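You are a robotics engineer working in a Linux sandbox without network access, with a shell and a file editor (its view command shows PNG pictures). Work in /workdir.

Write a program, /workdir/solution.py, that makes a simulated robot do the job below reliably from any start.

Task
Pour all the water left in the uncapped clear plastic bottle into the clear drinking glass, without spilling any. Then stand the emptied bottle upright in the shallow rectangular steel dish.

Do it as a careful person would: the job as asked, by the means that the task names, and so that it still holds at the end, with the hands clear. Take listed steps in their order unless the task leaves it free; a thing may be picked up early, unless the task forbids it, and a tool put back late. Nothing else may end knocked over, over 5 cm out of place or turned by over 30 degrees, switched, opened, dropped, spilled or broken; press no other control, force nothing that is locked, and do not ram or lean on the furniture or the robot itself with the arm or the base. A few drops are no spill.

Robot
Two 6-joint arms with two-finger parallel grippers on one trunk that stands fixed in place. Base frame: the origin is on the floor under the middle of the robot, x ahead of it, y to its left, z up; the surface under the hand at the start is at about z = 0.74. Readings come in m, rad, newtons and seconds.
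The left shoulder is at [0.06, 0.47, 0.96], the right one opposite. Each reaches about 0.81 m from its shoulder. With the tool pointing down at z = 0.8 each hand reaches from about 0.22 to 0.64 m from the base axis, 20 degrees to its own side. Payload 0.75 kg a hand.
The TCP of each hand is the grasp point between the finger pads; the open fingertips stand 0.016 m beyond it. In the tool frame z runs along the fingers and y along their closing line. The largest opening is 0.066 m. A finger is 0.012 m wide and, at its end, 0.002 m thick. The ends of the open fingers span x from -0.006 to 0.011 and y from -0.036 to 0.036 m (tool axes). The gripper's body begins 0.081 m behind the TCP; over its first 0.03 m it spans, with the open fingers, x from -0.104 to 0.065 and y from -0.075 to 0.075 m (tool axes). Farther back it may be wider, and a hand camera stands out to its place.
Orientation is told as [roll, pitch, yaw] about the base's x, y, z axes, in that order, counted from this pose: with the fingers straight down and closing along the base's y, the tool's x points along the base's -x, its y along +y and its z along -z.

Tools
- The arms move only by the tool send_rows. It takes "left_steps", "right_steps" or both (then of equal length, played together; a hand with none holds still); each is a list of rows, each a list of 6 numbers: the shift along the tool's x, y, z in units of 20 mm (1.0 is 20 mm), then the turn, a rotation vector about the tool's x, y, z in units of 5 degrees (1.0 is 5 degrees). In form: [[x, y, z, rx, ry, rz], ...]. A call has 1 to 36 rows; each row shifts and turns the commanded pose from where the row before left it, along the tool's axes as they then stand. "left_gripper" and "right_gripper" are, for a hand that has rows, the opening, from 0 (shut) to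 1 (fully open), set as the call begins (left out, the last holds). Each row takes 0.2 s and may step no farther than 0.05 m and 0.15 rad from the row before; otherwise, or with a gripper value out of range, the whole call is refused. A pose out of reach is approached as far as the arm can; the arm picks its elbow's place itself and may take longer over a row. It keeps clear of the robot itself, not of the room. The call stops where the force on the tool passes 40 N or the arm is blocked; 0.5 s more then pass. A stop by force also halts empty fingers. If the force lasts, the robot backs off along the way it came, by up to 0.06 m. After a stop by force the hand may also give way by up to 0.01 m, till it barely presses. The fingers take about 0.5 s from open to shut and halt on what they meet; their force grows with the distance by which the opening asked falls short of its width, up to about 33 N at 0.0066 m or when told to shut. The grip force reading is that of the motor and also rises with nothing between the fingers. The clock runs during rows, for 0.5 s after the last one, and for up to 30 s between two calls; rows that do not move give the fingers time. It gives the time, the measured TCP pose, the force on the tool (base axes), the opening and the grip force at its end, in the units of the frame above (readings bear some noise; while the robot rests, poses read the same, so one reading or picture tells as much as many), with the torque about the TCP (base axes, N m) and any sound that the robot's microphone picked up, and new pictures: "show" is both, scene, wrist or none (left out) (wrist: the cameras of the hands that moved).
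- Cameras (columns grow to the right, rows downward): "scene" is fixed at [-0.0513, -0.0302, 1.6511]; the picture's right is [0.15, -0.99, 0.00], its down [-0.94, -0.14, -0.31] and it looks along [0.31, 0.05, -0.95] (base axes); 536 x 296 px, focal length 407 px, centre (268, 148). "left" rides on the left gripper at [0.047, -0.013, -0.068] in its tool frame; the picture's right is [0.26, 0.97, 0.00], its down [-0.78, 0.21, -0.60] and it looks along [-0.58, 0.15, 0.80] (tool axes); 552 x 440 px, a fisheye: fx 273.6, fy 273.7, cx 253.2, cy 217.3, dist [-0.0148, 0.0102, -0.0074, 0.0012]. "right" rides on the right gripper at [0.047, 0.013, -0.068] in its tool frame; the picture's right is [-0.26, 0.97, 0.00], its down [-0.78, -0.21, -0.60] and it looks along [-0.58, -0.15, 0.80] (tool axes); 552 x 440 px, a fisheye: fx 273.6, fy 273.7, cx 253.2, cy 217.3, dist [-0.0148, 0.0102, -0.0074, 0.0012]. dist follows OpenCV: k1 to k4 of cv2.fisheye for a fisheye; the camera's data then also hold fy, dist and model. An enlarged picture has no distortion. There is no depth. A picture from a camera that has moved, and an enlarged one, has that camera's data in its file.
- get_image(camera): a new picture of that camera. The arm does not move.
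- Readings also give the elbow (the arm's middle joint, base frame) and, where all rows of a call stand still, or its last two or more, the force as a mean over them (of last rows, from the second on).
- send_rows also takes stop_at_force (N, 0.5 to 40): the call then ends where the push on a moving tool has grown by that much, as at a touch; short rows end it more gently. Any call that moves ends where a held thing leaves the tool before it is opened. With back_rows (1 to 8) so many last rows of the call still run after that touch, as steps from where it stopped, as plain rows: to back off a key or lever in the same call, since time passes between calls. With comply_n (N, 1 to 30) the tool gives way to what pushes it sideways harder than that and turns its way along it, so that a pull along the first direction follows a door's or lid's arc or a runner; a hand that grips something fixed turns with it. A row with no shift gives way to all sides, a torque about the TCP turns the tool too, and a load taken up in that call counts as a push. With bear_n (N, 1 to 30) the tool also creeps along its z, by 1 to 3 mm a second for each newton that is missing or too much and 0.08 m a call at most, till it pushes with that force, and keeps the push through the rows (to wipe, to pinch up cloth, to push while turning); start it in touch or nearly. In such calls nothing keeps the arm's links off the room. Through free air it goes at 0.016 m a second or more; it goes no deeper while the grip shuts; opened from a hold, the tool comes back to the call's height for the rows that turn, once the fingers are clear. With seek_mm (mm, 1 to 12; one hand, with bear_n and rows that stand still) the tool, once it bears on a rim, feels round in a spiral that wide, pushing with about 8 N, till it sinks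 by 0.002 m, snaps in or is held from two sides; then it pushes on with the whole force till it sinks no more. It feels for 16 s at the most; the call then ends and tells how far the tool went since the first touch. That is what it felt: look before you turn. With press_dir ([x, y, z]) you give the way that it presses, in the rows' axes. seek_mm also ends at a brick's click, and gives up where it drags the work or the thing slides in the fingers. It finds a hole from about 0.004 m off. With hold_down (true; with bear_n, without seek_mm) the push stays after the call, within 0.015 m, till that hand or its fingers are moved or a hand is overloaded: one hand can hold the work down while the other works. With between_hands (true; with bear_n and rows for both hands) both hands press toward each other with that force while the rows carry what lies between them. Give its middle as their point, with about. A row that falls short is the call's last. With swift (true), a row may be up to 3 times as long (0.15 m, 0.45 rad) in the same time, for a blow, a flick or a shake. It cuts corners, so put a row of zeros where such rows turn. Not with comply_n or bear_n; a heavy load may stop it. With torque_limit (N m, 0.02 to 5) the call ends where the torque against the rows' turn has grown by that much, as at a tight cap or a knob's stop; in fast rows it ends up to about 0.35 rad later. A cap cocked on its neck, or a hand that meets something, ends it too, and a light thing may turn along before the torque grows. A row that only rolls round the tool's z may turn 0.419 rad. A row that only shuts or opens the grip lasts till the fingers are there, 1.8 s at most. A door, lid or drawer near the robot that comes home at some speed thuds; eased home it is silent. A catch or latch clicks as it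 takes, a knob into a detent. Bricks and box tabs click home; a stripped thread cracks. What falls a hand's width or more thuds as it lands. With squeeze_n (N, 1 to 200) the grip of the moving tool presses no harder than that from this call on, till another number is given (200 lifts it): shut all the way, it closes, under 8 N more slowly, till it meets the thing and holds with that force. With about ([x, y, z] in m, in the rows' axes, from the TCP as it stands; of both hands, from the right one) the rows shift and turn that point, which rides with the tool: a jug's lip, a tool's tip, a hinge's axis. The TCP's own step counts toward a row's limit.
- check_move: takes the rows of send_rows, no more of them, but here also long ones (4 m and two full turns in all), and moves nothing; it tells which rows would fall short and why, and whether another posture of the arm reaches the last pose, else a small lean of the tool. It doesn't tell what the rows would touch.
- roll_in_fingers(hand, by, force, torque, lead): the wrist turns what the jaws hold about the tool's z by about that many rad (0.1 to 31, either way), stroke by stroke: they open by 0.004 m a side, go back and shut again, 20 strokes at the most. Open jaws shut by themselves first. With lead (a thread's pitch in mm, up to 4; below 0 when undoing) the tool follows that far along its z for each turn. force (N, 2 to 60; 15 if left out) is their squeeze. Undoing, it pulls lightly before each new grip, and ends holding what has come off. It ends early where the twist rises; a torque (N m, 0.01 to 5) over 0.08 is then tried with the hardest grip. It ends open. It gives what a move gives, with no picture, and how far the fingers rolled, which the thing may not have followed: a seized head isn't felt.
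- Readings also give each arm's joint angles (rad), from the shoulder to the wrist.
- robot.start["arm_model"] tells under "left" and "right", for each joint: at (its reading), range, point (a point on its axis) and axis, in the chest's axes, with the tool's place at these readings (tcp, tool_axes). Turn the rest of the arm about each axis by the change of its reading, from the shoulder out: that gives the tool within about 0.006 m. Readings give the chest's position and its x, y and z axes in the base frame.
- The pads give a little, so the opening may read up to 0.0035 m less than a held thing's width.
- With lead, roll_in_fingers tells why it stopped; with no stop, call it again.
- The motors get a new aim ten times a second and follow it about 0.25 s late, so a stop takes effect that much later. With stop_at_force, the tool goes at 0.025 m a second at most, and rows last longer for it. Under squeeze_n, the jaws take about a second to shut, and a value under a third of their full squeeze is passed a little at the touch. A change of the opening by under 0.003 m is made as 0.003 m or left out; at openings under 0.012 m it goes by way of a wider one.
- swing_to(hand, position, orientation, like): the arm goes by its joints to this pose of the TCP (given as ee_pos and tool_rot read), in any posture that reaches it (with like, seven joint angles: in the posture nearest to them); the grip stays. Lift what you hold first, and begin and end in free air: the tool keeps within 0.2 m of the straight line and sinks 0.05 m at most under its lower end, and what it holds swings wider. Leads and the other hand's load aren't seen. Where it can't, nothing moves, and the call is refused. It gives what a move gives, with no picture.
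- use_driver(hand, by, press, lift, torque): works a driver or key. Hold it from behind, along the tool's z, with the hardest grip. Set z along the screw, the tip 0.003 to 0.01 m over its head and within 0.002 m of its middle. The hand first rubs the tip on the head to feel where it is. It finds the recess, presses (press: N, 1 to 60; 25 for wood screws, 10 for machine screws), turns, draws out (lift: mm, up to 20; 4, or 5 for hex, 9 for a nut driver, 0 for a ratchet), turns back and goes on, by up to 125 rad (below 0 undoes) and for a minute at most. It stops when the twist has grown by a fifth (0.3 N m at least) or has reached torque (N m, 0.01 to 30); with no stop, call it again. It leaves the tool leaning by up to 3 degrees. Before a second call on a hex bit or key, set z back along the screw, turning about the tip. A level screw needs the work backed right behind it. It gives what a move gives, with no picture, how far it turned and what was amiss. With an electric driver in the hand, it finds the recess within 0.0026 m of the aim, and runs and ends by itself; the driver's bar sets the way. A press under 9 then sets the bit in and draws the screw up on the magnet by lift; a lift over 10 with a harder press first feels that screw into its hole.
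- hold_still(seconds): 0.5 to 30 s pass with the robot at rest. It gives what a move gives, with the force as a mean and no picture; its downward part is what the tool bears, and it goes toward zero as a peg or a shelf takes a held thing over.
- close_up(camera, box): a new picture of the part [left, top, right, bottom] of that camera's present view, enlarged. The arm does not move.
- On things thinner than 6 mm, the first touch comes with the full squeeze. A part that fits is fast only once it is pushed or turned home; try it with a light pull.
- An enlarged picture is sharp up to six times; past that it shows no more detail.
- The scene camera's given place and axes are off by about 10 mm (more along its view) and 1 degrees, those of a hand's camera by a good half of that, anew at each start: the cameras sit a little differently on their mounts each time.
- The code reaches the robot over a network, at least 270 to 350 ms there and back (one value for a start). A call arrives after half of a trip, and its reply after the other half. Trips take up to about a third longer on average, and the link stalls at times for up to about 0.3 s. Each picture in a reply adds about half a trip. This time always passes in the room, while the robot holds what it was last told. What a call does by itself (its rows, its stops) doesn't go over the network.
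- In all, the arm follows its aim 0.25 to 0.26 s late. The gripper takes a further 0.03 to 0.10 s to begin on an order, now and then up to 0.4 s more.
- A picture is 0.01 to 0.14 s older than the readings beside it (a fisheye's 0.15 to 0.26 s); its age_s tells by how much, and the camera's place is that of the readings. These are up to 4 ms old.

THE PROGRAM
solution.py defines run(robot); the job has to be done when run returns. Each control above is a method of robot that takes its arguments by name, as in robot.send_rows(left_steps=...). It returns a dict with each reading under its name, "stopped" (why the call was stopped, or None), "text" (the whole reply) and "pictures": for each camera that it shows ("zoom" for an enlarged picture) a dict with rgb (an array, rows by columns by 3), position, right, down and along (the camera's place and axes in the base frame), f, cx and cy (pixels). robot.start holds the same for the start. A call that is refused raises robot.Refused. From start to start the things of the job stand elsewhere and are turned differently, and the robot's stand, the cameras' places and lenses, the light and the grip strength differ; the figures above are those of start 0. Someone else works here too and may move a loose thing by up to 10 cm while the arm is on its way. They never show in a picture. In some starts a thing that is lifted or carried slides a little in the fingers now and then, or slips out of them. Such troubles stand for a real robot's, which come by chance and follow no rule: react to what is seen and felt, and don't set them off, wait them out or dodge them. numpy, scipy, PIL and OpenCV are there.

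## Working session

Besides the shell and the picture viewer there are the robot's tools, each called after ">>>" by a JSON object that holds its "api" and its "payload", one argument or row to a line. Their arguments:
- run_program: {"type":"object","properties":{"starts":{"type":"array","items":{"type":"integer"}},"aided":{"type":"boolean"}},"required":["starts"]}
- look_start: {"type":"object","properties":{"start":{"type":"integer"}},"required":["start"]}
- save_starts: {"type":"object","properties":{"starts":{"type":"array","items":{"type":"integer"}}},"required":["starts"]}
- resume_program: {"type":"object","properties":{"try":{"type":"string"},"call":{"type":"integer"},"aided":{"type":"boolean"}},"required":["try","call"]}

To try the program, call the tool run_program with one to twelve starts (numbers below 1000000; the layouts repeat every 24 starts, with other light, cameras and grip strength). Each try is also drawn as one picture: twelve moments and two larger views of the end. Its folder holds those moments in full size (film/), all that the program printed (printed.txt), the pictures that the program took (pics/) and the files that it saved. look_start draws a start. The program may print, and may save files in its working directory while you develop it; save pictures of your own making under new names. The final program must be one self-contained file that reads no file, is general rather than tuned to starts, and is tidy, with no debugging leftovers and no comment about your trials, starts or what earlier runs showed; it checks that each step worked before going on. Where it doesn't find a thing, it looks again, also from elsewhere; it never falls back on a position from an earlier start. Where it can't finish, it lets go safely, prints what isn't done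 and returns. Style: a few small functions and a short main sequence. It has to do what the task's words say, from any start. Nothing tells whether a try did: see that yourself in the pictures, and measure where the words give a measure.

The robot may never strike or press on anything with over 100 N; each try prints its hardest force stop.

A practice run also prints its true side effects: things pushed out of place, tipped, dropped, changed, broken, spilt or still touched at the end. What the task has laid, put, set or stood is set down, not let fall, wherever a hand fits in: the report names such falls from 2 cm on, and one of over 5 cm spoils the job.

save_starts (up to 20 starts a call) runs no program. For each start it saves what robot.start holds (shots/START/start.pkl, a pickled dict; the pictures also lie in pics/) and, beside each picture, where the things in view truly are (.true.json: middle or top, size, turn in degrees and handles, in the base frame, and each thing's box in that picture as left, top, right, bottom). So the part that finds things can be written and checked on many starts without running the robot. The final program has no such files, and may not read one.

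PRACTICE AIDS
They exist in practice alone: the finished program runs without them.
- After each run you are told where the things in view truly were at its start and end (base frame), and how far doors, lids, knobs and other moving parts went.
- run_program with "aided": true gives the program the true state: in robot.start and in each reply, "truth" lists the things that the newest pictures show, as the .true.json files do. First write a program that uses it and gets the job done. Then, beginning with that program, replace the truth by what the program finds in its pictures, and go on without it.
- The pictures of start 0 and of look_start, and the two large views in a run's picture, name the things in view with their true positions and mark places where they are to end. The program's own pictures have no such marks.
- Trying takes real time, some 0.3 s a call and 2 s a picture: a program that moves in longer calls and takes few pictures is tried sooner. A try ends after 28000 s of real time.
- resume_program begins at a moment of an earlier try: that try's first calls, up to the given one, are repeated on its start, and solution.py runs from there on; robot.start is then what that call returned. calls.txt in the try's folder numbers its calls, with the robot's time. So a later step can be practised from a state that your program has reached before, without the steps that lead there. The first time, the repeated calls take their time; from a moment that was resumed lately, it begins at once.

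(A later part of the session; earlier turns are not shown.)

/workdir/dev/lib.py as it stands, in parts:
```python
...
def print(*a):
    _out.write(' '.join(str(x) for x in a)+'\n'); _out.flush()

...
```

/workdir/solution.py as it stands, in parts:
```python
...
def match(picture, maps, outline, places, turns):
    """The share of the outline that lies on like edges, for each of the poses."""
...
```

```bash
cd /workdir/runs; ls | tail -20; cut -c1-220 018_start1020/out.txt | grep -v "^ *err" | sed -n '1,400p' | grep -n -i -E "left the tool|put_back|stand_in" | head -80; cat 018_start1020/printed.txt; ls 018_start1020
```

```text
013_start1002
013_start1003
013_start1005
013_start1006
013_start1007
013_start1009
013_start15
014_start1003
014_start20
015_start1003
015_start20
016_start20
017_start1001
017_start1003
017_start1020
017_start15
018_start1001
018_start1003
018_start1020
018_start15
64: 158.2 r stand_in_dish/bring_over/park/swing    [ 0.538 -0.422  1.204] w 0.0661  [0.322, 0.372, 1.015] 5 0.906 
65: 162.9 l stand_in_dish/bring_over               [0.302 0.037 1.089] w 0.0 stopped in row 17 (left hand): the held thing left the tool; the commanded pose is now the measured one [0.333, 0.102, 0.846] 0 0.74 ['heard: thud
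66: 165.5 r stand_in_dish/bring_over/find/watch/swing [ 0.309 -0.453  1.131] w 0.0661  [0.333, 0.102, 0.846] 0 0.74 
67:   spot 24 stand_in_dish/bring_over/find right dish [ 0.306 -0.222  0.734] [0.045 0.009 0.999] off [-0.006 -0.01  -0.008] [0.72 0.37 0.36 0.34 0.75] 1.9s
68: 169.7 l stand_in_dish                          [0.301 0.036 1.089] w 0.0  [0.333, 0.102, 0.846] 0 0.74 
69: 171.9 r stand_in_dish/pick_up/find/watch/swing [ 0.412 -0.15   1.132] w 0.0661  [0.333, 0.102, 0.846] 0 0.74 
70:   spot 25 stand_in_dish/pick_up/find right bottle [0.343 0.093 0.922] [0.047 0.    0.999] off [ 0.007 -0.009  0.002] [0.63 0.61 0.59 0.63 0.69] 2.0s
71: 176.8 l stand_in_dish/pick_up/swing            [0.328 0.222 1.089] w 0.0  [0.333, 0.102, 0.846] 0 0.74 
72: 178.8 l stand_in_dish/pick_up/fingers          [0.327 0.222 1.088] w 0.0661  [0.333, 0.102, 0.846] 0 0.74 
73:   still 26 stand_in_dish/pick_up bottle 0.57 
74: 182.2 l stand_in_dish/pick_up/close_in         [0.325 0.221 0.92 ] w 0.0661  [0.333, 0.102, 0.846] 0 0.74 
75:   spot 27 stand_in_dish/pick_up/close_in left bottle [0.31  0.09  0.926] [-0.043  0.044  0.998] off [-0.02  -0.016  0.006] [0.61 0.59 0.62 0.6  0.6 ] 2.2s
76: 187.3 l stand_in_dish/pick_up/close_in         [0.301 0.161 0.925] w 0.0661  [0.333, 0.102, 0.846] 0 0.74 
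77:   spot 28 stand_in_dish/pick_up/close_in left bottle [0.315 0.086 0.925] [-0.046  0.023  0.999] off [-0.015 -0.017  0.005] [0.58 0.57 0.57 0.57 0.56] 1.9s
78: 192.4 l stand_in_dish/pick_up/close_in         [0.31  0.137 0.927] w 0.0661  [0.333, 0.102, 0.846] 0 0.74 
79: 194.8 l stand_in_dish/pick_up/close_in         [0.316 0.082 0.921] w 0.0661  [0.333, 0.102, 0.846] 0 0.74 
80: 196.7 l stand_in_dish/pick_up/clasp/fingers    [0.316 0.081 0.92 ] w 0.0347  [0.33, 0.101, 0.847] 2 0.739 
81: 198.5 l stand_in_dish/pick_up                  [0.314 0.08  0.953] w 0.0347  [0.328, 0.101, 0.881] 2 0.774 
82: 199.8 l stand_in_dish/pick_up                  [0.314 0.081 0.96 ] w 0.0347  [0.328, 0.101, 0.888] 1 0.78 
83: 203.0 l stand_in_dish/pick_up                  [0.314 0.083 1.087] w 0.0347  [0.329, 0.104, 1.017] 1 0.909 
84: 205.1 r stand_in_dish/bring_over/park/swing    [ 0.539 -0.42   1.2  ] w 0.0661  [0.329, 0.104, 1.019] 2 0.911 
85: 208.5 l stand_in_dish/bring_over               [ 0.311 -0.089  1.097] w 0.0 stopped in row 10 (left hand): the held thing left the tool; the commanded pose is now the measured one [0.305, -0.042, 0.847] 2 0.739 ['heard:
86: 211.2 r stand_in_dish/bring_over/find/watch/swing [ 0.387 -0.445  1.129] w 0.0661  [0.302, -0.04, 0.846] 0 0.74 
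87:   spot 29 stand_in_dish/bring_over/find right dish [ 0.309 -0.225  0.736] [0.046 0.034 0.998] off [-0.003 -0.013 -0.006] [0.78 0.41 0.75 0.5  0.74] 1.8s
88: 215.3 l stand_in_dish                          [ 0.312 -0.087  1.1  ] w 0.0  [0.302, -0.04, 0.846] 0 0.74 
89: 216.6 l stand_in_dish                          [ 0.312 -0.087  1.099] w 0.0  [0.302, -0.04, 0.846] 0 0.74 
90: 218.7 r stand_in_dish/pick_up/find/watch/swing [ 0.344 -0.143  1.128] w 0.0661  [0.302, -0.04, 0.846] 0 0.74 
91:   spot 30 stand_in_dish/pick_up/find right bottle None None off None [0.63 0.61 0.6  0.57 0.52 0.51] 2.3s
92: 223.8 r stand_in_dish/pick_up/find/watch/swing [ 0.342 -0.223  1.132] w 0.0661  [0.302, -0.04, 0.846] 0 0.74 
93:   spot 31 stand_in_dish/pick_up/find right bottle [ 0.306 -0.053  0.922] [ 0.045 -0.001  0.999] off [ 0.001 -0.013  0.003] [0.65 0.64 0.6  0.64 0.69] 1.8s
94: 228.5 l stand_in_dish/pick_up/swing            [0.272 0.072 1.089] w 0.0  [0.302, -0.04, 0.846] 0 0.74 
95: 230.5 l stand_in_dish/pick_up/fingers          [0.272 0.074 1.089] w 0.0661  [0.302, -0.04, 0.846] 0 0.74 
96:   still 32 stand_in_dish/pick_up bottle 0.58 
97: 233.9 l stand_in_dish/pick_up/close_in         [0.271 0.072 0.917] w 0.0661  [0.302, -0.04, 0.846] 0 0.74 
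98:   spot 33 stand_in_dish/pick_up/close_in left bottle [ 0.283 -0.056  0.927] [-0.063  0.029  0.998] off [-0.014 -0.018  0.007] [0.63 0.62 0.61 0.62 0.61] 2.3s
99: 239.1 l stand_in_dish/pick_up/close_in         [0.265 0.013 0.926] w 0.0661  [0.302, -0.04, 0.846] 0 0.74 
100:   spot 34 stand_in_dish/pick_up/close_in left bottle [ 0.288 -0.056  0.927] [-0.067  0.027  0.997] off [-0.009 -0.018  0.007] [0.59 0.58 0.58 0.58 0.56] 1.8s
101: 244.4 l stand_in_dish/pick_up/close_in         [ 0.275 -0.008  0.924] w 0.0661  [0.302, -0.04, 0.846] 0 0.74 
102: 246.7 l stand_in_dish/pick_up/close_in         [ 0.291 -0.06   0.925] w 0.0661  [0.302, -0.04, 0.846] 0 0.74 
103: 248.7 l stand_in_dish/pick_up/clasp/fingers    [ 0.291 -0.06   0.924] w 0.0311  [0.301, -0.041, 0.847] 1 0.74 
104: 250.4 l stand_in_dish/pick_up/clasp/fingers    [ 0.291 -0.06   0.923] w 0.0661  [0.302, -0.04, 0.846] 0 0.74 
105: 251.8 l stand_in_dish/pick_up/clasp            [ 0.29  -0.06   0.916] w 0.0661  [0.302, -0.04, 0.846] 0 0.74 
106: 253.7 l stand_in_dish/pick_up/clasp/fingers    [ 0.29  -0.06   0.916] w 0.0367  [0.301, -0.041, 0.847] 1 0.74 
107: 255.6 l stand_in_dish/pick_up                  [ 0.287 -0.058  0.947] w 0.0367  [0.297, -0.037, 0.879] 1 0.772 
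108: 256.8 l stand_in_dish/pick_up                  [ 0.289 -0.059  0.95 ] w 0.0367  [0.299, -0.039, 0.882] 1 0.775 
109: 260.2 l stand_in_dish/pick_up                  [ 0.289 -0.058  1.092] w 0.0367  [0.301, -0.039, 1.023] 1 0.916 
110: 262.4 r stand_in_dish/bring_over/park/swing    [ 0.537 -0.424  1.201] w 0.0661  [0.301, -0.039, 1.024] 2 0.917 
111: 265.3 l stand_in_dish/bring_over               [ 0.312 -0.226  1.09 ] w 0.0367  [0.323, -0.203, 1.026] 3 0.918 
112: 267.9 r stand_in_dish/bring_over/find/watch/swing [ 0.308 -0.461  1.131] w 0.0661  [0.323, -0.204, 1.027] 3 0.918 
113:   spot 35 stand_in_dish/bring_over/find right dish [ 0.306 -0.223  0.734] [0.043 0.017 0.999] off [-0.006 -0.011 -0.008] [0.64 0.35 0.31 0.23 0.69] 2.0s
114: 273.7 l stand_in_dish/lower_into               [ 0.312 -0.226  1.002] w 0.0367  [0.322, -0.204, 0.936] 3 0.827 
115: 275.0 l stand_in_dish/lower_into               [ 0.31  -0.226  0.993] w 0.0367  [0.32, -0.204, 0.927] 3 0.818 
116:   still 36 stand_in_dish/lower_into dish 0.67 
117:   spot 37 stand_in_dish/lower_into/measure right bottle [ 0.333 -0.214  0.991] [ 0.109 -0.011  0.994] off [ 0.006 -0.009 -0.007] [0.64 0.6  0.64 0.59 0.62] 1.8s
118: 280.2 l stand_in_dish/lower_into               [ 0.295 -0.231  0.949] w 0.0367  [0.308, -0.211, 0.882] 1 0.775 
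119:   still 38 stand_in_dish/lower_into dish 0.50 
120:   spot 39 stand_in_dish/lower_into/measure right bottle [ 0.313 -0.221  0.949] [0.046 0.001 0.999] off [ 0.003 -0.01  -0.005] [0.66 0.58 0.66 0.64 0.65] 1.6s
121: 285.4 l stand_in_dish/lower_into               [ 0.293 -0.229  0.921] w 0.0367  [0.306, -0.209, 0.854] 1 0.747 
122: 286.7 l stand_in_dish/lower_into/touch_down    [ 0.293 -0.228  0.917] w 0.0367  [0.307, -0.209, 0.85] 1 0.743 
123: 287.9 l stand_in_dish/lower_into/touch_down    [ 0.293 -0.229  0.917] w 0.0367  [0.306, -0.21, 0.85] 1 0.743 
124:   spot 40 stand_in_dish/lower_into/stands_in right bottle [ 0.31  -0.22   0.918] [0.045 0.016 0.999] off [ 0.001 -0.011 -0.006] [0.67 0.66 0.64 0.64 0.66] 1.6s
125:   still 41 stand_in_dish/lower_into/stands_in dish 0.52 
126: 292.7 l stand_in_dish/let_go/fingers           [ 0.292 -0.229  0.911] w 0.0658  [0.308, -0.21, 0.849] 0 0.743 
127: 295.3 l stand_in_dish/let_go                   [ 0.285 -0.171  0.952] w 0.0658  [0.308, -0.21, 0.849] 0 0.743 
128: 297.8 l stand_in_dish/let_go                   [ 0.285 -0.171  1.087] w 0.0658  [0.308, -0.21, 0.849] 0 0.743 
129:   spot 42 stand_in_dish/stands_in right bottle [ 0.312 -0.226  0.922] [ 0.054 -0.002  0.999] off [ 0.    -0.016 -0.001] [0.66 0.63 0.65 0.65 0.68] 1.6s
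130:   still 43 stand_in_dish/stands_in dish 0.56 
calls.pkl
calls.txt
film
film.png
log.pkl
out.txt
pics
printed.txt
solution.py
```

View /workdir/runs/018_start1020/film.png

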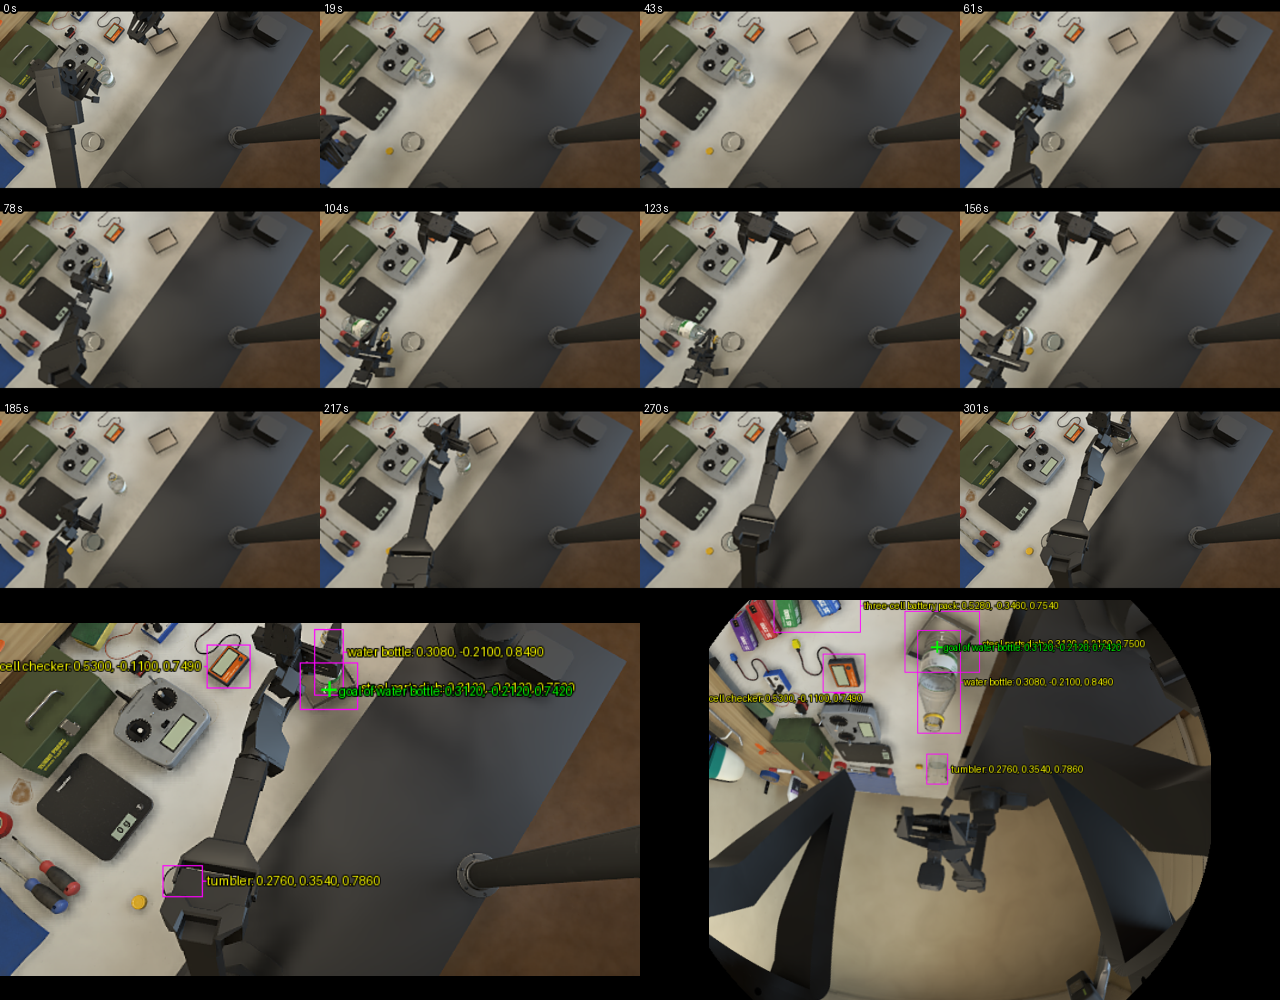

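```bash
cd /workdir/runs; cut -c1-200 018_start1020/out.txt | grep -v "^ *err" | sed -n '18,66p'; echo; cut -c1-200 017_start1020/out.txt | grep -v "^ *err" | grep -v -E "spot|still" | sed -n '10,100p'
```

```text
  51.0 l pour/pick_up/swing                     [0.381 0.213 1.091] w 0.0661  [0.402, 0.102, 0.846] 0 0.74 
  52.6 l pour/pick_up/fingers                   [0.38  0.212 1.09 ] w 0.0661  [0.402, 0.102, 0.846] 0 0.74 
   still 8 pour/pick_up bottle 0.58 
  56.1 l pour/pick_up/close_in                  [0.383 0.214 0.918] w 0.0661  [0.402, 0.102, 0.846] 0 0.74 
   spot 9 pour/pick_up/close_in left bottle [0.38  0.086 0.925] [-0.042  0.027  0.999] off [-0.019 -0.018  0.005] [0.58 0.58 0.57 0.57 0.59] 2.5s
  61.5 l pour/pick_up/close_in                  [0.366 0.153 0.924] w 0.0661  [0.402, 0.102, 0.846] 0 0.74 
   spot 10 pour/pick_up/close_in left bottle [0.384 0.085 0.925] [-0.052  0.019  0.998] off [-0.014 -0.018  0.005] [0.55 0.54 0.54 0.54 0.53] 2.1s
  66.8 l pour/pick_up/close_in                  [0.374 0.134 0.925] w 0.0661  [0.402, 0.102, 0.846] 0 0.74 
  69.1 l pour/pick_up/close_in                  [0.386 0.082 0.924] w 0.0661  [0.402, 0.102, 0.846] 0 0.74 
  70.9 l pour/pick_up/clasp/fingers             [0.385 0.081 0.924] w 0.0325  [0.399, 0.1, 0.847] 2 0.739 
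  72.6 l pour/pick_up/clasp/fingers             [0.386 0.081 0.923] w 0.0655  [0.402, 0.102, 0.846] 0 0.74 
  74.0 l pour/pick_up/clasp                     [0.385 0.081 0.916] w 0.0655  [0.402, 0.102, 0.846] 0 0.74 
  75.9 l pour/pick_up/clasp/fingers             [0.385 0.081 0.916] w 0.0381  [0.398, 0.1, 0.847] 2 0.739 
  77.8 l pour/pick_up                           [0.386 0.079 0.953] w 0.0381  [0.399, 0.099, 0.884] 3 0.776 
  81.2 l pour/pick_up                           [0.383 0.081 1.09 ] w 0.0381  [0.398, 0.101, 1.025] 2 0.917 
  83.2 r pour/bring_over/park/swing             [ 0.538 -0.422  1.204] w 0.0661  [0.398, 0.101, 1.026] 2 0.918 
  87.4 l pour/bring_over                        [0.281 0.357 1.093] w 0.0381  [0.294, 0.378, 1.028] 3 0.92 
  89.7 r pour/bring_over/find/watch/swing       [0.281 0.076 1.167] w 0.0661  [0.294, 0.378, 1.028] 3 0.92 
   spot 11 pour/bring_over/find right glass [0.281 0.349 0.826] [ 0.06  -0.028  0.998] off [ 0.005 -0.005 -0.006] [0.85 0.5  0.85 0.41 0.74] 1.0s
  93.5 l pour/tip_out/tip                       [0.314 0.366 1.091] w 0.0381  [0.327, 0.387, 1.026] 3 0.918 
  98.2 l pour/tip_out/tip                       [0.337 0.369 0.982] w 0.0374  [0.404, 0.406, 0.951] 67 0.873 
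   still 12 pour/tip_out glass 0.73 
   spot 13 pour/tip_out/measure right bottle [0.354 0.373 0.976] [-0.871 -0.214  0.443] off [ 0.016 -0.017 -0.003] [0.7  0.34 0.65 0.68 0.72] 1.9s
 103.7 l pour/tip_out/tip                       [0.329 0.355 0.984] w 0.0374  [0.396, 0.393, 0.951] 66 0.872 
 105.1 l pour/tip_out/tip                       [0.328 0.354 0.981] w 0.0374  [0.396, 0.392, 0.951] 68 0.875 
   still 14 pour/tip_out glass 0.72 
   spot 15 pour/tip_out/measure right bottle [0.343 0.357 0.976] [-0.88  -0.214  0.424] off [ 0.015 -0.018 -0.002] [0.68 0.67 0.66 0.3  0.7 ] 1.5s
 109.9 l pour/tip_out/tip                       [0.327 0.354 0.98 ] w 0.0374  [0.396, 0.392, 0.95] 68 0.873 
 113.1 l pour/tip_out/tip                       [0.331 0.356 0.94 ] w 0.035  [0.404, 0.395, 0.917] 75 0.852 
   still 16 pour/tip_out glass 0.71 
   spot 17 pour/tip_out/measure right bottle [0.349 0.361 0.932] [-0.923 -0.225  0.311] off [ 0.014 -0.017 -0.004] [0.68 0.64 0.3  0.66 0.69] 1.7s
 118.4 l pour/tip_out/tip                       [0.325 0.358 0.955] w 0.035  [0.399, 0.396, 0.932] 75 0.866 
 122.2 l pour/tip_out/tip                       [0.323 0.357 0.907] w 0.035  [0.398, 0.395, 0.896] 87 0.852 
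   still 18 pour/tip_out glass 0.72 
   spot 19 pour/tip_out/measure right bottle [0.34  0.365 0.894] [-0.974 -0.204  0.1  ] off [ 0.013 -0.015 -0.005] [0.68 0.65 0.28 0.25 0.7 ] 1.8s
 127.4 l pour/tip_out/tip                       [0.322 0.357 0.908] w 0.035  [0.397, 0.394, 0.898] 87 0.854 
 131.4 l pour/tip_out/tip                       [0.313 0.354 0.91 ] w 0.0347  [0.38, 0.389, 0.935] 118 0.851 
   still 20 pour/tip_out glass 0.71 
   spot 21 pour/tip_out/measure right bottle [0.327 0.359 0.899] [-0.891 -0.195 -0.41 ] off [ 0.011 -0.016 -0.001] [0.74 0.33 0.74 0.74 0.74] 1.8s
 136.6 l pour/tip_out/tip                       [0.317 0.356 0.904] w 0.0347  [0.384, 0.39, 0.93] 118 0.846 
 140.3 l pour/tip_out/tip                       [0.309 0.352 0.897] w 0.0347  [0.364, 0.382, 0.938] 135 0.836 
   still 22 pour/tip_out glass 0.72 
   spot 23 pour/tip_out/measure right bottle [0.321 0.365 0.878] [-0.763 -0.225 -0.606] off [ 0.007 -0.002 -0.009] [0.38 0.53 0.38 0.28 0.48] 1.5s
 146.7 r pour/tip_out                           [0.28  0.078 1.165] w 0.0661  [0.364, 0.381, 0.939] 135 0.837 
 148.0 l pour/tip_out/tip                       [0.308 0.351 0.894] w 0.0347  [0.364, 0.381, 0.936] 135 0.834 
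 155.9 l pour/tip_out/tip                       [0.303 0.35  1.089] w 0.0325  [0.323, 0.372, 1.015] 5 0.906 
 158.2 r stand_in_dish/bring_over/park/swing    [ 0.538 -0.422  1.204] w 0.0661  [0.322, 0.372, 1.015] 5 0.906 
 162.9 l stand_in_dish/bring_over               [0.302 0.037 1.089] w 0.0 stopped in row 17 (left hand): the held thing left the tool; the commanded pose is now the measured one [0.333, 0.102, 0.846] 
 165.5 r stand_in_dish/bring_over/find/watch/swing [ 0.309 -0.453  1.131] w 0.0661  [0.333, 0.102, 0.846] 0 0.74 

  49.6 l pour/pick_up/swing                     [0.382 0.213 1.09 ] w 0.0661  [0.402, 0.102, 0.846] 0 0.74 
  51.2 l pour/pick_up/fingers                   [0.382 0.212 1.089] w 0.0661  [0.402, 0.102, 0.846] 0 0.74 
  54.6 l pour/pick_up/close_in                  [0.383 0.216 0.917] w 0.0661  [0.402, 0.102, 0.846] 0 0.74 
  59.8 l pour/pick_up/close_in                  [0.365 0.153 0.925] w 0.0661  [0.402, 0.102, 0.846] 0 0.74 
  64.9 l pour/pick_up/close_in                  [0.374 0.134 0.924] w 0.0661  [0.402, 0.102, 0.846] 0 0.74 
  67.2 l pour/pick_up/close_in                  [0.386 0.081 0.925] w 0.0661  [0.402, 0.102, 0.846] 0 0.74 
  69.1 l pour/pick_up/clasp/fingers             [0.386 0.081 0.925] w 0.0318  [0.399, 0.101, 0.847] 2 0.74 
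  70.7 l pour/pick_up/clasp/fingers             [0.387 0.081 0.924] w 0.0658  [0.402, 0.102, 0.846] 0 0.74 
  72.2 l pour/pick_up/clasp                     [0.386 0.081 0.915] w 0.0658  [0.402, 0.102, 0.846] 0 0.74 
  74.0 l pour/pick_up/clasp/fingers             [0.386 0.081 0.915] w 0.0381  [0.399, 0.101, 0.847] 2 0.739 
  76.1 l pour/pick_up                           [0.386 0.079 0.952] w 0.0189 stopped in row 5 (left hand): the held thing left the tool; the commanded pose is now the measured one [0.397, 0.099, 0.847
  77.4 l pour/pick_up/put_back/touch_down       [0.386 0.078 0.953] w 0.0189  [0.398, 0.099, 0.848] 0 0.741 
  79.0 l pour/pick_up/put_back/let_go/fingers   [0.387 0.078 0.955] w 0.0658  [0.399, 0.098, 0.846] 0 0.74 
  81.7 l pour/pick_up/put_back/let_go           [0.376 0.135 1.   ] w 0.0658  [0.399, 0.098, 0.846] 0 0.74 
  83.0 l pour/pick_up/put_back/let_go           [0.373 0.137 0.996] w 0.0658  [0.399, 0.098, 0.846] 0 0.74 
  85.0 l pour/pick_up/put_back/let_go           [0.372 0.14  1.09 ] w 0.0658  [0.399, 0.098, 0.846] 0 0.74 
  86.1 r pour/pick_up/find/watch/swing          [ 0.411 -0.148  1.125] w 0.0661  [0.399, 0.098, 0.846] 0 0.74 
  90.5 l pour/pick_up/swing                     [0.38  0.21  1.081] w 0.0658  [0.399, 0.098, 0.846] 0 0.74 
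  92.1 l pour/pick_up/fingers                   [0.379 0.21  1.081] w 0.0658  [0.399, 0.098, 0.846] 0 0.74 
  95.5 l pour/pick_up/close_in                  [0.38  0.212 0.915] w 0.0658  [0.399, 0.098, 0.846] 0 0.74 
 100.8 l pour/pick_up/close_in                  [0.363 0.15  0.926] w 0.0658  [0.399, 0.098, 0.846] 0 0.74 
 106.0 l pour/pick_up/close_in                  [0.372 0.131 0.922] w 0.0658  [0.399, 0.098, 0.846] 0 0.74 
 108.2 l pour/pick_up/close_in                  [0.381 0.078 0.926] w 0.0658  [0.399, 0.098, 0.846] 0 0.74 
 110.1 l pour/pick_up/clasp/fingers             [0.381 0.078 0.926] w 0.0315  [0.395, 0.097, 0.847] 2 0.739 
 111.7 l pour/pick_up/clasp/fingers             [0.382 0.078 0.925] w 0.0661  [0.399, 0.098, 0.846] 0 0.74 
 113.2 l pour/pick_up/clasp                     [0.38  0.078 0.918] w 0.0661  [0.399, 0.098, 0.846] 0 0.74 
 115.0 l pour/pick_up/clasp/fingers             [0.38  0.078 0.918] w 0.0367  [0.394, 0.097, 0.847] 3 0.739 
 117.2 l pour/pick_up                           [0.382 0.078 0.953] w 0.0192 stopped in row 5 (left hand): the held thing left the tool; the commanded pose is now the measured one [0.393, 0.097, 0.847
 118.5 l pour/pick_up/put_back/touch_down       [0.382 0.078 0.953] w 0.0189  [0.394, 0.097, 0.847] 1 0.74 
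 119.8 l pour/pick_up/put_back/touch_down       [0.383 0.078 0.953] w 0.0185  [0.394, 0.096, 0.847] 1 0.74 
 121.4 l pour/pick_up/put_back/let_go/fingers   [0.383 0.077 0.952] w 0.0658  [0.394, 0.096, 0.846] 0 0.74 
 124.1 l pour/pick_up/put_back/let_go           [0.373 0.136 0.997] w 0.0658  [0.394, 0.096, 0.846] 0 0.74 
 125.3 l pour/pick_up/put_back/let_go           [0.371 0.137 0.995] w 0.0658  [0.394, 0.096, 0.846] 0 0.74 
 127.4 l pour/pick_up/put_back/let_go           [0.371 0.139 1.092] w 0.0658  [0.394, 0.096, 0.846] 0 0.74 
 128.5 r pour/pick_up/find/watch/swing          [ 0.409 -0.152  1.129] w 0.0661  [0.394, 0.096, 0.846] 0 0.74 
 133.0 l pour/pick_up/swing                     [0.378 0.207 1.081] w 0.0658  [0.394, 0.096, 0.846] 0 0.74 
 134.7 l pour/pick_up/fingers                   [0.377 0.207 1.08 ] w 0.0658  [0.394, 0.096, 0.846] 0 0.74 
 138.1 l pour/pick_up/close_in                  [0.377 0.21  0.913] w 0.0658  [0.394, 0.096, 0.846] 0 0.74 
 139.3 l pour/pick_up/close_in                  [0.377 0.208 0.919] w 0.0658  [0.394, 0.096, 0.846] 0 0.74 
 144.8 l pour/pick_up/close_in                  [0.356 0.148 0.924] w 0.0658  [0.394, 0.096, 0.846] 0 0.74 
 150.1 l pour/pick_up/close_in                  [0.367 0.129 0.924] w 0.0658  [0.394, 0.096, 0.846] 0 0.74 
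 152.3 l pour/pick_up/close_in                  [0.376 0.075 0.924] w 0.0658  [0.394, 0.096, 0.846] 0 0.74 
 154.2 l pour/pick_up/clasp/fingers             [0.377 0.074 0.924] w 0.0325  [0.39, 0.094, 0.847] 2 0.739 
 155.8 l pour/pick_up/clasp/fingers             [0.377 0.074 0.924] w 0.0661  [0.394, 0.095, 0.846] 0 0.74 
 157.5 l pour/pick_up/clasp                     [0.376 0.074 0.916] w 0.0661  [0.394, 0.095, 0.846] 0 0.74 
 159.3 l pour/pick_up/clasp/fingers             [0.376 0.074 0.916] w 0.0374  [0.389, 0.094, 0.847] 2 0.739 
 161.5 l pour/pick_up                           [0.375 0.075 0.952] w 0.0189 stopped in row 5 (left hand): the held thing left the tool; the commanded pose is now the measured one [0.386, 0.097, 0.851
 162.7 l pour/pick_up/put_back/touch_down       [0.375 0.075 0.952] w 0.0189  [0.387, 0.096, 0.85] 0 0.744 
 164.0 l pour/pick_up/put_back/touch_down       [0.375 0.076 0.948] w 0.0189  [0.387, 0.097, 0.847] 0 0.74 
 165.2 l pour/pick_up/put_back/touch_down       [0.375 0.076 0.948] w 0.0185  [0.387, 0.097, 0.846] 0 0.74 
 166.9 l pour/pick_up/put_back/let_go/fingers   [0.375 0.076 0.942] w 0.0658  [0.387, 0.097, 0.846] 0 0.74 
 169.6 l pour/pick_up/put_back/let_go           [0.363 0.135 0.992] w 0.0658  [0.387, 0.097, 0.846] 0 0.74 
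 170.8 l pour/pick_up/put_back/let_go           [0.363 0.136 0.992] w 0.0658  [0.387, 0.097, 0.846] 0 0.74 
 173.1 l pour/pick_up/put_back/let_go           [0.364 0.135 1.096] w 0.0658  [0.387, 0.097, 0.846] 0 0.74 
 174.3 l pour/pick_up/put_back/let_go           [0.362 0.137 1.09 ] w 0.0658  [0.387, 0.097, 0.846] 0 0.74 
 175.4 r pour/pick_up/find/watch/swing          [ 0.403 -0.155  1.13 ] w 0.0661  [0.387, 0.097, 0.846] 0 0.74 
 179.9 l pour/pick_up/swing                     [0.374 0.206 1.085] w 0.0658  [0.387, 0.097, 0.846] 0 0.74 
 181.6 l pour/pick_up/fingers                   [0.372 0.207 1.085] w 0.0658  [0.387, 0.097, 0.846] 0 0.74 
 185.0 l pour/pick_up/close_in                  [0.371 0.214 0.914] w 0.0658  [0.387, 0.097, 0.846] 0 0.74 
 186.2 l pour/pick_up/close_in                  [0.368 0.21  0.917] w 0.0658  [0.387, 0.097, 0.846] 0 0.74 
 191.6 l pour/pick_up/close_in                  [0.35  0.148 0.925] w 0.0658  [0.387, 0.097, 0.846] 0 0.74 
 196.8 l pour/pick_up/close_in                  [0.358 0.129 0.921] w 0.0658  [0.387, 0.097, 0.846] 0 0.74 
 199.1 l pour/pick_up/close_in                  [0.37  0.076 0.924] w 0.0658  [0.387, 0.097, 0.846] 0 0.74 
 201.5 l pour/pick_up/clasp/fingers             [0.371 0.076 0.923] w 0.0329  [0.384, 0.096, 0.847] 1 0.74 
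 203.2 l pour/pick_up/clasp/fingers             [0.371 0.075 0.923] w 0.0658  [0.387, 0.096, 0.846] 0 0.74 
 204.6 l pour/pick_up/clasp                     [0.37  0.076 0.916] w 0.0658  [0.387, 0.096, 0.846] 0 0.74 
 206.4 l pour/pick_up/clasp/fingers             [0.37  0.076 0.916] w 0.0378  [0.383, 0.096, 0.847] 2 0.739 
 208.3 l pour/pick_up                           [0.371 0.075 0.953] w 0.0378  [0.385, 0.095, 0.885] 2 0.777 
 211.8 l pour/pick_up                           [0.37  0.075 1.087] w 0.0378  [0.385, 0.096, 1.022] 1 0.914 
 213.8 r pour/bring_over/park/swing             [ 0.534 -0.423  1.207] w 0.0661  [0.385, 0.096, 1.023] 1 0.915 
 218.4 l pour/bring_over                        [0.28  0.359 1.092] w 0.0343  [0.29, 0.38, 1.022] 1 0.914 
 220.7 r pour/bring_over/find/watch/swing       [0.28  0.075 1.165] w 0.0661  [0.29, 0.38, 1.022] 1 0.915 
 224.5 l pour/tip_out/tip                       [0.311 0.367 1.09 ] w 0.0343  [0.322, 0.389, 1.019] 1 0.912 
 229.1 l pour/tip_out/tip                       [0.337 0.373 0.982] w 0.0343  [0.408, 0.412, 0.948] 66 0.869 
 235.0 l pour/tip_out/tip                       [0.321 0.349 1.001] w 0.0343  [0.392, 0.388, 0.967] 65 0.887 
 236.4 l pour/tip_out/tip                       [0.32  0.348 0.991] w 0.0343  [0.393, 0.387, 0.961] 68 0.885 
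 241.6 l pour/tip_out/tip                       [0.321 0.347 0.991] w 0.0343  [0.393, 0.387, 0.96] 69 0.885 
 244.3 l pour/tip_out/tip                       [0.321 0.346 0.951] w 0.0343  [0.396, 0.385, 0.931] 79 0.872 
 249.5 l pour/tip_out/tip                       [0.32  0.346 0.951] w 0.0343  [0.396, 0.385, 0.931] 78 0.871 
 252.5 l pour/tip_out/tip                       [0.323 0.348 0.916] w 0.0343  [0.399, 0.387, 0.907] 88 0.863 
 257.6 l pour/tip_out/tip                       [0.323 0.347 0.915] w 0.0343  [0.399, 0.386, 0.906] 89 0.865 
 265.1 l pour/tip_out/tip                       [0.311 0.344 0.906] w 0.0339  [0.38, 0.379, 0.931] 118 0.847 
 270.0 l pour/tip_out/tip                       [0.313 0.345 0.907] w 0.0339  [0.382, 0.381, 0.933] 119 0.848 
 273.7 l pour/tip_out/tip                       [0.304 0.345 0.907] w 0.0339  [0.361, 0.376, 0.949] 135 0.846 
 280.2 r pour/tip_out                           [0.279 0.078 1.163] w 0.0661  [0.36, 0.376, 0.95] 135 0.847 
 281.5 l pour/tip_out/tip                       [0.306 0.344 0.906] w 0.0339  [0.362, 0.376, 0.949] 136 0.846 
 289.3 l pour/tip_out/tip                       [0.3   0.34  1.089] w 0.0339  [0.318, 0.363, 1.018] 6 0.908 
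 291.6 r stand_in_dish/bring_over/park/swing    [ 0.538 -0.422  1.204] w 0.0661  [0.317, 0.363, 1.018] 6 0.908 
 298.4 l stand_in_dish/bring_over               [ 0.31  -0.215  1.082] w 0.0283  [0.317, -0.194, 1.005] 6 0.894 
 299.6 l stand_in_dish/bring_over               [ 0.309 -0.217  1.09 ] w 0.0283  [0.318, -0.196, 1.013] 4 0.904 
 302.2 r stand_in_dish/bring_over/find/watch/swing [ 0.31  -0.452  1.131] w 0.0661  [0.319, -0.196, 1.014] 4 0.904 
```

```bash
cd /workdir/runs; grep -l "left the tool" */out.txt; grep "left the tool" */out.txt | cut -c1-260; cat 018_start1020/calls.txt | sed -n 60,90p | cut -c1-250
```

```text
006_start6/out.txt
007_start0/out.txt
009_start1/out.txt
009_start2/out.txt
009_start3/out.txt
011_start7/out.txt
012_start14/out.txt
012_start8/out.txt
013_start1006/out.txt
017_start1020/out.txt
018_start1020/out.txt
006_start6/out.txt:l lift     t=115.9 p=[ 0.302  -0.06    0.9383] err=[  0.   1. -27.] w=0.0253 stop=stopped in row 3 (left hand): the held thing left the tool; the commanded pose is now the measured one ([0.285, -0.079, 0.847], 0, 0.74) [0.249, 0.08] [0.258, 
007_start0/out.txt:l lift     t=102.0 p=[0.2329 0.0677 0.9514] err=[ -0.   1. -13.] w=0.0218 stop=stopped in row 2 (left hand): the held thing left the tool; the commanded pose is now the measured one ([0.222, 0.071, 0.847], 2, 0.739) [0.38, 0.137] [0.256, -0.
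009_start1/out.txt:  73.2 l pour/pick_up                           [0.271 0.096 0.958] w 0.022 stopped in row 5 (left hand): the held thing left the tool; the commanded pose is now the measured one [0.279, 0.099, 0.855] 1 0.748 ['stopped in row 5 (left hand): 
009_start2/out.txt:  69.4 l pour/pick_up                           [0.29  0.046 0.948] w 0.0206 stopped in row 5 (left hand): the held thing left the tool; the commanded pose is now the measured one [0.296, 0.049, 0.847] 1 0.74 ['stopped in row 5 (left hand): 
009_start3/out.txt: 114.5 l pour/pick_up                           [0.405 0.124 0.962] w 0.0215 stopped in row 5 (left hand): the held thing left the tool; the commanded pose is now the measured one [0.392, 0.114, 0.848] 1 0.741 ['stopped in row 5 (left hand):
009_start3/out.txt: 155.0 l pour/pick_up                           [0.392 0.12  0.964] w 0.0215 stopped in row 5 (left hand): the held thing left the tool; the commanded pose is now the measured one [0.382, 0.11, 0.847] 1 0.74 ['stopped in row 5 (left hand): t
011_start7/out.txt:  70.8 l pour/pick_up                           [0.356 0.089 0.945] w 0.0188 stopped in row 1 (left hand): the held thing left the tool; the commanded pose is now the measured one [0.326, 0.097, 0.847] 1 0.74 ['stopped in row 1 (left hand): 
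012_start14/out.txt:  67.7 l pour/pick_up                           [0.314 0.044 1.002] w 0.0 stopped in row 4 (left hand): the held thing left the tool; the commanded pose is now the measured one [0.3, 0.042, 0.846] 0 0.74 ['stopped in row 4 (left hand): the 
012_start14/out.txt: 108.6 l pour/pick_up                           [0.311 0.046 0.959] w 0.0207 stopped in row 5 (left hand): the held thing left the tool; the commanded pose is now the measured one [0.299, 0.045, 0.847] 2 0.74 ['stopped in row 5 (left hand):
012_start8/out.txt:  89.4 l pour/tip_out/tip                       [0.395 0.205 1.089] w 0.0229 stopped in row 3 (left hand): the held thing left the tool; the commanded pose is now the measured one [0.404, 0.213, 0.995] 1 0.888 ['stopped in row 3 (left hand):
013_start1006/out.txt:  86.0 l pour/pick_up                           [ 0.406 -0.02   0.951] w 0.0199 stopped in row 5 (left hand): the held thing left the tool; the commanded pose is now the measured one [0.386, -0.021, 0.847] 0 0.74 ['stopped in row 5 (left 
013_start1006/out.txt: 128.5 l pour/pick_up                           [ 0.41  -0.017  0.953] w 0.0202 stopped in row 5 (left hand): the held thing left the tool; the commanded pose is now the measured one [0.39, -0.019, 0.847] 0 0.74 ['stopped in row 5 (left h
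013_start1006/out.txt: 171.7 l pour/pick_up                           [ 0.413 -0.015  0.952] w 0.0199 stopped in row 5 (left hand): the held thing left the tool; the commanded pose is now the measured one [0.392, -0.016, 0.847] 0 0.74 ['stopped in row 5 (left 
013_start1006/out.txt: 214.8 l pour/pick_up                           [ 0.414 -0.014  0.952] w 0.0202 stopped in row 5 (left hand): the held thing left the tool; the commanded pose is now the measured one [0.392, -0.016, 0.847] 1 0.74 ['stopped in row 5 (left 
017_start1020/out.txt:  76.1 l pour/pick_up                           [0.386 0.079 0.952] w 0.0189 stopped in row 5 (left hand): the held thing left the tool; the commanded pose is now the measured one [0.397, 0.099, 0.847] 1 0.74 ['stopped in row 5 (left hand
017_start1020/out.txt: 117.2 l pour/pick_up                           [0.382 0.078 0.953] w 0.0192 stopped in row 5 (left hand): the held thing left the tool; the commanded pose is now the measured one [0.393, 0.097, 0.847] 1 0.74 ['stopped in row 5 (left hand
017_start1020/out.txt: 161.5 l pour/pick_up                           [0.375 0.075 0.952] w 0.0189 stopped in row 5 (left hand): the held thing left the tool; the commanded pose is now the measured one [0.386, 0.097, 0.851] 1 0.743 ['stopped in row 5 (left han
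018_start1020/out.txt: 162.9 l stand_in_dish/bring_over               [0.302 0.037 1.089] w 0.0 stopped in row 17 (left hand): the held thing left the tool; the commanded pose is now the measured one [0.333, 0.102, 0.846] 0 0.74 ['heard: thud', 'stopped in row
018_start1020/out.txt: 208.5 l stand_in_dish/bring_over               [ 0.311 -0.089  1.097] w 0.0 stopped in row 10 (left hand): the held thing left the tool; the commanded pose is now the measured one [0.305, -0.042, 0.847] 2 0.739 ['heard: thud', 'stopped i
60 105.5 s close_up
61 106.0 s close_up
62 106.6 s close_up
63 108.2 s close_up
64 109.9 s send_rows
65 113.1 s send_rows
66 113.4 s close_up
67 114.0 s close_up
68 114.5 s close_up
69 116.4 s close_up
70 118.4 s send_rows
71 122.2 s send_rows
72 122.5 s close_up
73 123.1 s close_up
74 123.6 s close_up
75 125.6 s close_up
76 127.4 s send_rows
77 131.4 s send_rows
78 131.8 s close_up
79 132.3 s close_up
80 132.9 s close_up
81 134.8 s close_up
82 136.6 s send_rows
83 140.3 s send_rows
84 140.6 s close_up
85 141.1 s close_up
86 141.7 s close_up
87 143.4 s close_up
88 146.7 s hold_still
89 148.0 s send_rows
90 155.9 s send_rows
```

```bash
cd /workdir/runs; sed -n 88,135p 018_start1020/calls.txt | cut -c1-100 | paste - - - ; cp /workdir/solution.py /workdir/dev/solution_018.py; printf 'def run(robot):\n    robot.hold_still(seconds=1)\n' > /workdir/solution.py
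```

```text
88 146.7 s hold_still	89 148.0 s send_rows	90 155.9 s send_rows
91 158.2 s swing_to	92 162.9 s send_rows	93 165.5 s swing_to
94 165.9 s close_up	95 167.9 s close_up	96 169.7 s send_rows
97 171.9 s swing_to	98 172.2 s close_up	99 174.3 s close_up
100 176.8 s swing_to	101 178.8 s send_rows	102 179.2 s close_up
103 182.2 s send_rows	104 182.6 s close_up	105 184.9 s close_up
106 187.3 s send_rows	107 187.6 s close_up	108 189.6 s close_up
109 192.4 s send_rows	110 194.8 s send_rows	111 196.7 s send_rows
112 198.5 s send_rows	113 199.8 s send_rows	114 203.0 s send_rows
115 205.1 s swing_to	116 208.5 s send_rows	117 211.2 s swing_to
118 211.6 s close_up	119 213.6 s close_up	120 215.3 s send_rows
121 216.6 s send_rows	122 218.7 s swing_to	123 219.1 s close_up
124 221.1 s close_up	125 222.0 s close_up	126 223.8 s swing_to
127 224.1 s close_up	128 226.1 s close_up	129 228.5 s swing_to
130 230.5 s send_rows	131 230.8 s close_up	132 233.9 s send_rows
133 234.3 s close_up	134 236.8 s close_up	135 239.1 s send_rows
```

>>> {"api": "resume_program", "payload": {
  "try": "018_start1020",
  "call": 93
}}

```text
start 1020: the program ran to its end; ended at 168 s after 1 calls; force stops 0; side effects: water bottle was dropped, not set down; picture: runs/019_start1020/film.png
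truly, at the start (base frame, m): water bottle middle [0.402, 0.102, 0.846], turned 32.0 degrees; tumbler middle [0.276, 0.354, 0.786], turned 81.0 degrees; steel parts dish top [0.312, -0.212, 0.742], turned 64.0 degrees; steel parts dish middle [0.312, -0.212, 0.75], turned 64.0 degrees; cell checker middle [0.53, -0.11, 0.749], turned -90.0 degrees; elevator stick middle [0.582, 0.053, 0.81], turned to 0.0 degrees (shut 0.0, open 26.0); aileron gimbal middle [0.582, 0.053, 0.777], turned to 0.0 degrees (shut 0.0, open 26.0); kitchen scale tare button middle [0.479, 0.285, 0.759], slid to -0.0 (shut 0.0, open 0.002); radio transmitter middle [0.584, 0.1, 0.768], turned -90.0 degrees
truly, at the end (base frame, m): water bottle middle [0.333, 0.102, 0.846], turned 29.0 degrees; tumbler middle [0.276, 0.354, 0.786], turned 81.0 degrees; steel parts dish top [0.312, -0.212, 0.742], turned 64.0 degrees; radio transmitter middle [0.584, 0.1, 0.768], turned -90.0 degrees; aileron gimbal middle [0.582, 0.053, 0.777], turned to 0.0 degrees (shut 0.0, open 26.0); rudder gimbal middle [0.582, 0.147, 0.777], turned to 0.0 degrees (shut 0.0, open 26.0); cell checker middle [0.53, -0.11, 0.749], turned -90.0 degrees; steel parts dish middle [0.312, -0.212, 0.75], turned 64.0 degrees; kitchen scale tare button middle [0.479, 0.285, 0.759], slid to -0.0 (shut 0.0, open 0.002)
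truly, parts that move: elevator stick turns from 0 (shut) to 26 (open) degrees: 0 at the start, 0 to 0 on the way, 0 at the end; aileron gimbal turns from 0 (shut) to 26 (open) degrees: 0 at the start, 0 to 0 on the way, 0 at the end; kitchen scale tare button slides from 0 (shut) to 2 (open) mm: -0 at the start, -0 to -0 on the way, -0 at the end; steel box latch turns from 0 (shut) to 110 (open) degrees: -0 at the start, -0 to -0 on the way, -0 at the end; rudder gimbal turns from 0 (shut) to 26 (open) degrees: 0 at the start, 0 to 0 on the way, 0 at the end; left case latch turns from 0 (shut) to 146 (open) degrees: 146 at the start, 146 to 146 on the way, 146 at the end; steel box lid turns from 0 (shut) to 100 (open) degrees: -0 at the start, -0 to -0 on the way, -0 at the end; tester knob turns from -120 (shut) to 120 (open) degrees: 0 at the start, 0 to 0 on the way, 0 at the end
```

```bash
cd /workdir/dev/v1; cp ../solution_018.py /workdir/solution.py; cat > slides.py <<'EOF'
import glob,re,sys
for f in sorted(glob.glob('/workdir/runs/0[0-9][0-9]_*/out.txt')):
    n=int(f.split('/')[3][:3])
    if n<int(sys.argv[1]): continue
    last={}; ev=[]; held=0
    for l in open(f):
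        m=re.match(r'\s*([\d.]+) ([lr]) (\S+)\s+\[(.*?)\] w ([\d.]+)',l)
        if not m: continue
        t,s,wh,p,w=m.groups(); w=float(w); t=float(t)
        if s in last:
            t0,w0=last[s]
            if 0.012<w0<0.06 and 'fingers' not in wh and w0-w>0.0012: ev.append(f"{wh.split('/')[0][:4]}/{wh.split('/')[-1][:6]} {w0*1000:.0f}>{w*1000:.0f}")
        last[s]=(t,w)
    print(f.split('/')[3],' | '.join(ev))
EOF
python slides.py 9; ls /workdir/dev /workdir/shots | head -60
```

```text
009_start0 
009_start1 pour/pick_u 36>22 | pour/bring_ 35>27 | pour/put_ba 27>24 | pour/tip 35>32 | pour/tip 31>27
009_start12 pour/tip 33>30 | stan/bring_ 30>25
009_start13 
009_start2 pour/pick_u 38>21 | pour/pick_u 35>31
009_start3 pour/pick_u 38>22 | pour/pick_u 37>22
011_start0 
011_start3 pour/pick_u 37>35 | pour/bring_ 35>29 | stan/bring_ 27>24
011_start4 
011_start5 
011_start6 pour/tip 36>35 | pour/tip 35>31 | pour/tip 29>25
011_start7 pour/pick_u 38>19 | pour/tip 38>35 | stan/bring_ 34>32
012_start10 pour/tip 36>34 | pour/tip 34>29 | pour/tip 29>27 | pour/tip 27>22
012_start11 
012_start14 pour/pick_u 34>0 | pour/pick_u 35>21 | pour/pick_u 35>21 | pour/bring_ 34>31
012_start15 pour/tip 36>31
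012_start16 pour/tip 36>34 | stan/bring_ 34>31
012_start17 
012_start18 
012_start20 
012_start8 pour/bring_ 35>30 | pour/tip 30>23 | pour/tip 23>21
012_start9 
013_start1001 pour/bring_ 39>36 | pour/tip 36>35 | pour/tip 35>29 | pour/tip 28>26
013_start1002 
013_start1003 
013_start1005 
013_start1006 pour/pick_u 39>20 | pour/pick_u 38>20 | pour/pick_u 39>20 | pour/pick_u 38>20 | pour/tip 36>33
013_start1007 
013_start1009 
013_start15 pour/tip 36>34 | stan/bring_ 34>33
014_start1003 
014_start20 
015_start1003 
015_start20 
017_start1001 pour/tip 39>36
017_start1003 
017_start1020 pour/pick_u 38>19 | pour/pick_u 37>19 | pour/pick_u 37>19 | pour/bring_ 38>34 | stan/bring_ 34>28
017_start15 pour/pick_u 37>34
018_start1001 pour/tip 37>35 | stan/bring_ 35>32
018_start1003 
018_start1020 pour/tip 37>35 | pour/tip 35>32 | stan/bring_ 32>0 | stan/bring_ 35>0
018_start15 stan/bring_ 36>34
/workdir/dev:
common.py
e1.py
e2.py
e3.py
e4.py
fr.py
kin.py
lib.py
look1.py
m0.png
m12.png
m24.png
prof.py
rel.py
sheet.py
solution_018.py
v1
v1_backup
v1_backup2
w.png

/workdir/shots:
0
1
10
11
12
13
14
15
16
17
18
19
2
20
21
22
23
24
25
26
27
28
29
3
30
31
32
33
34
35
36
37
38
39
4
5
6
```

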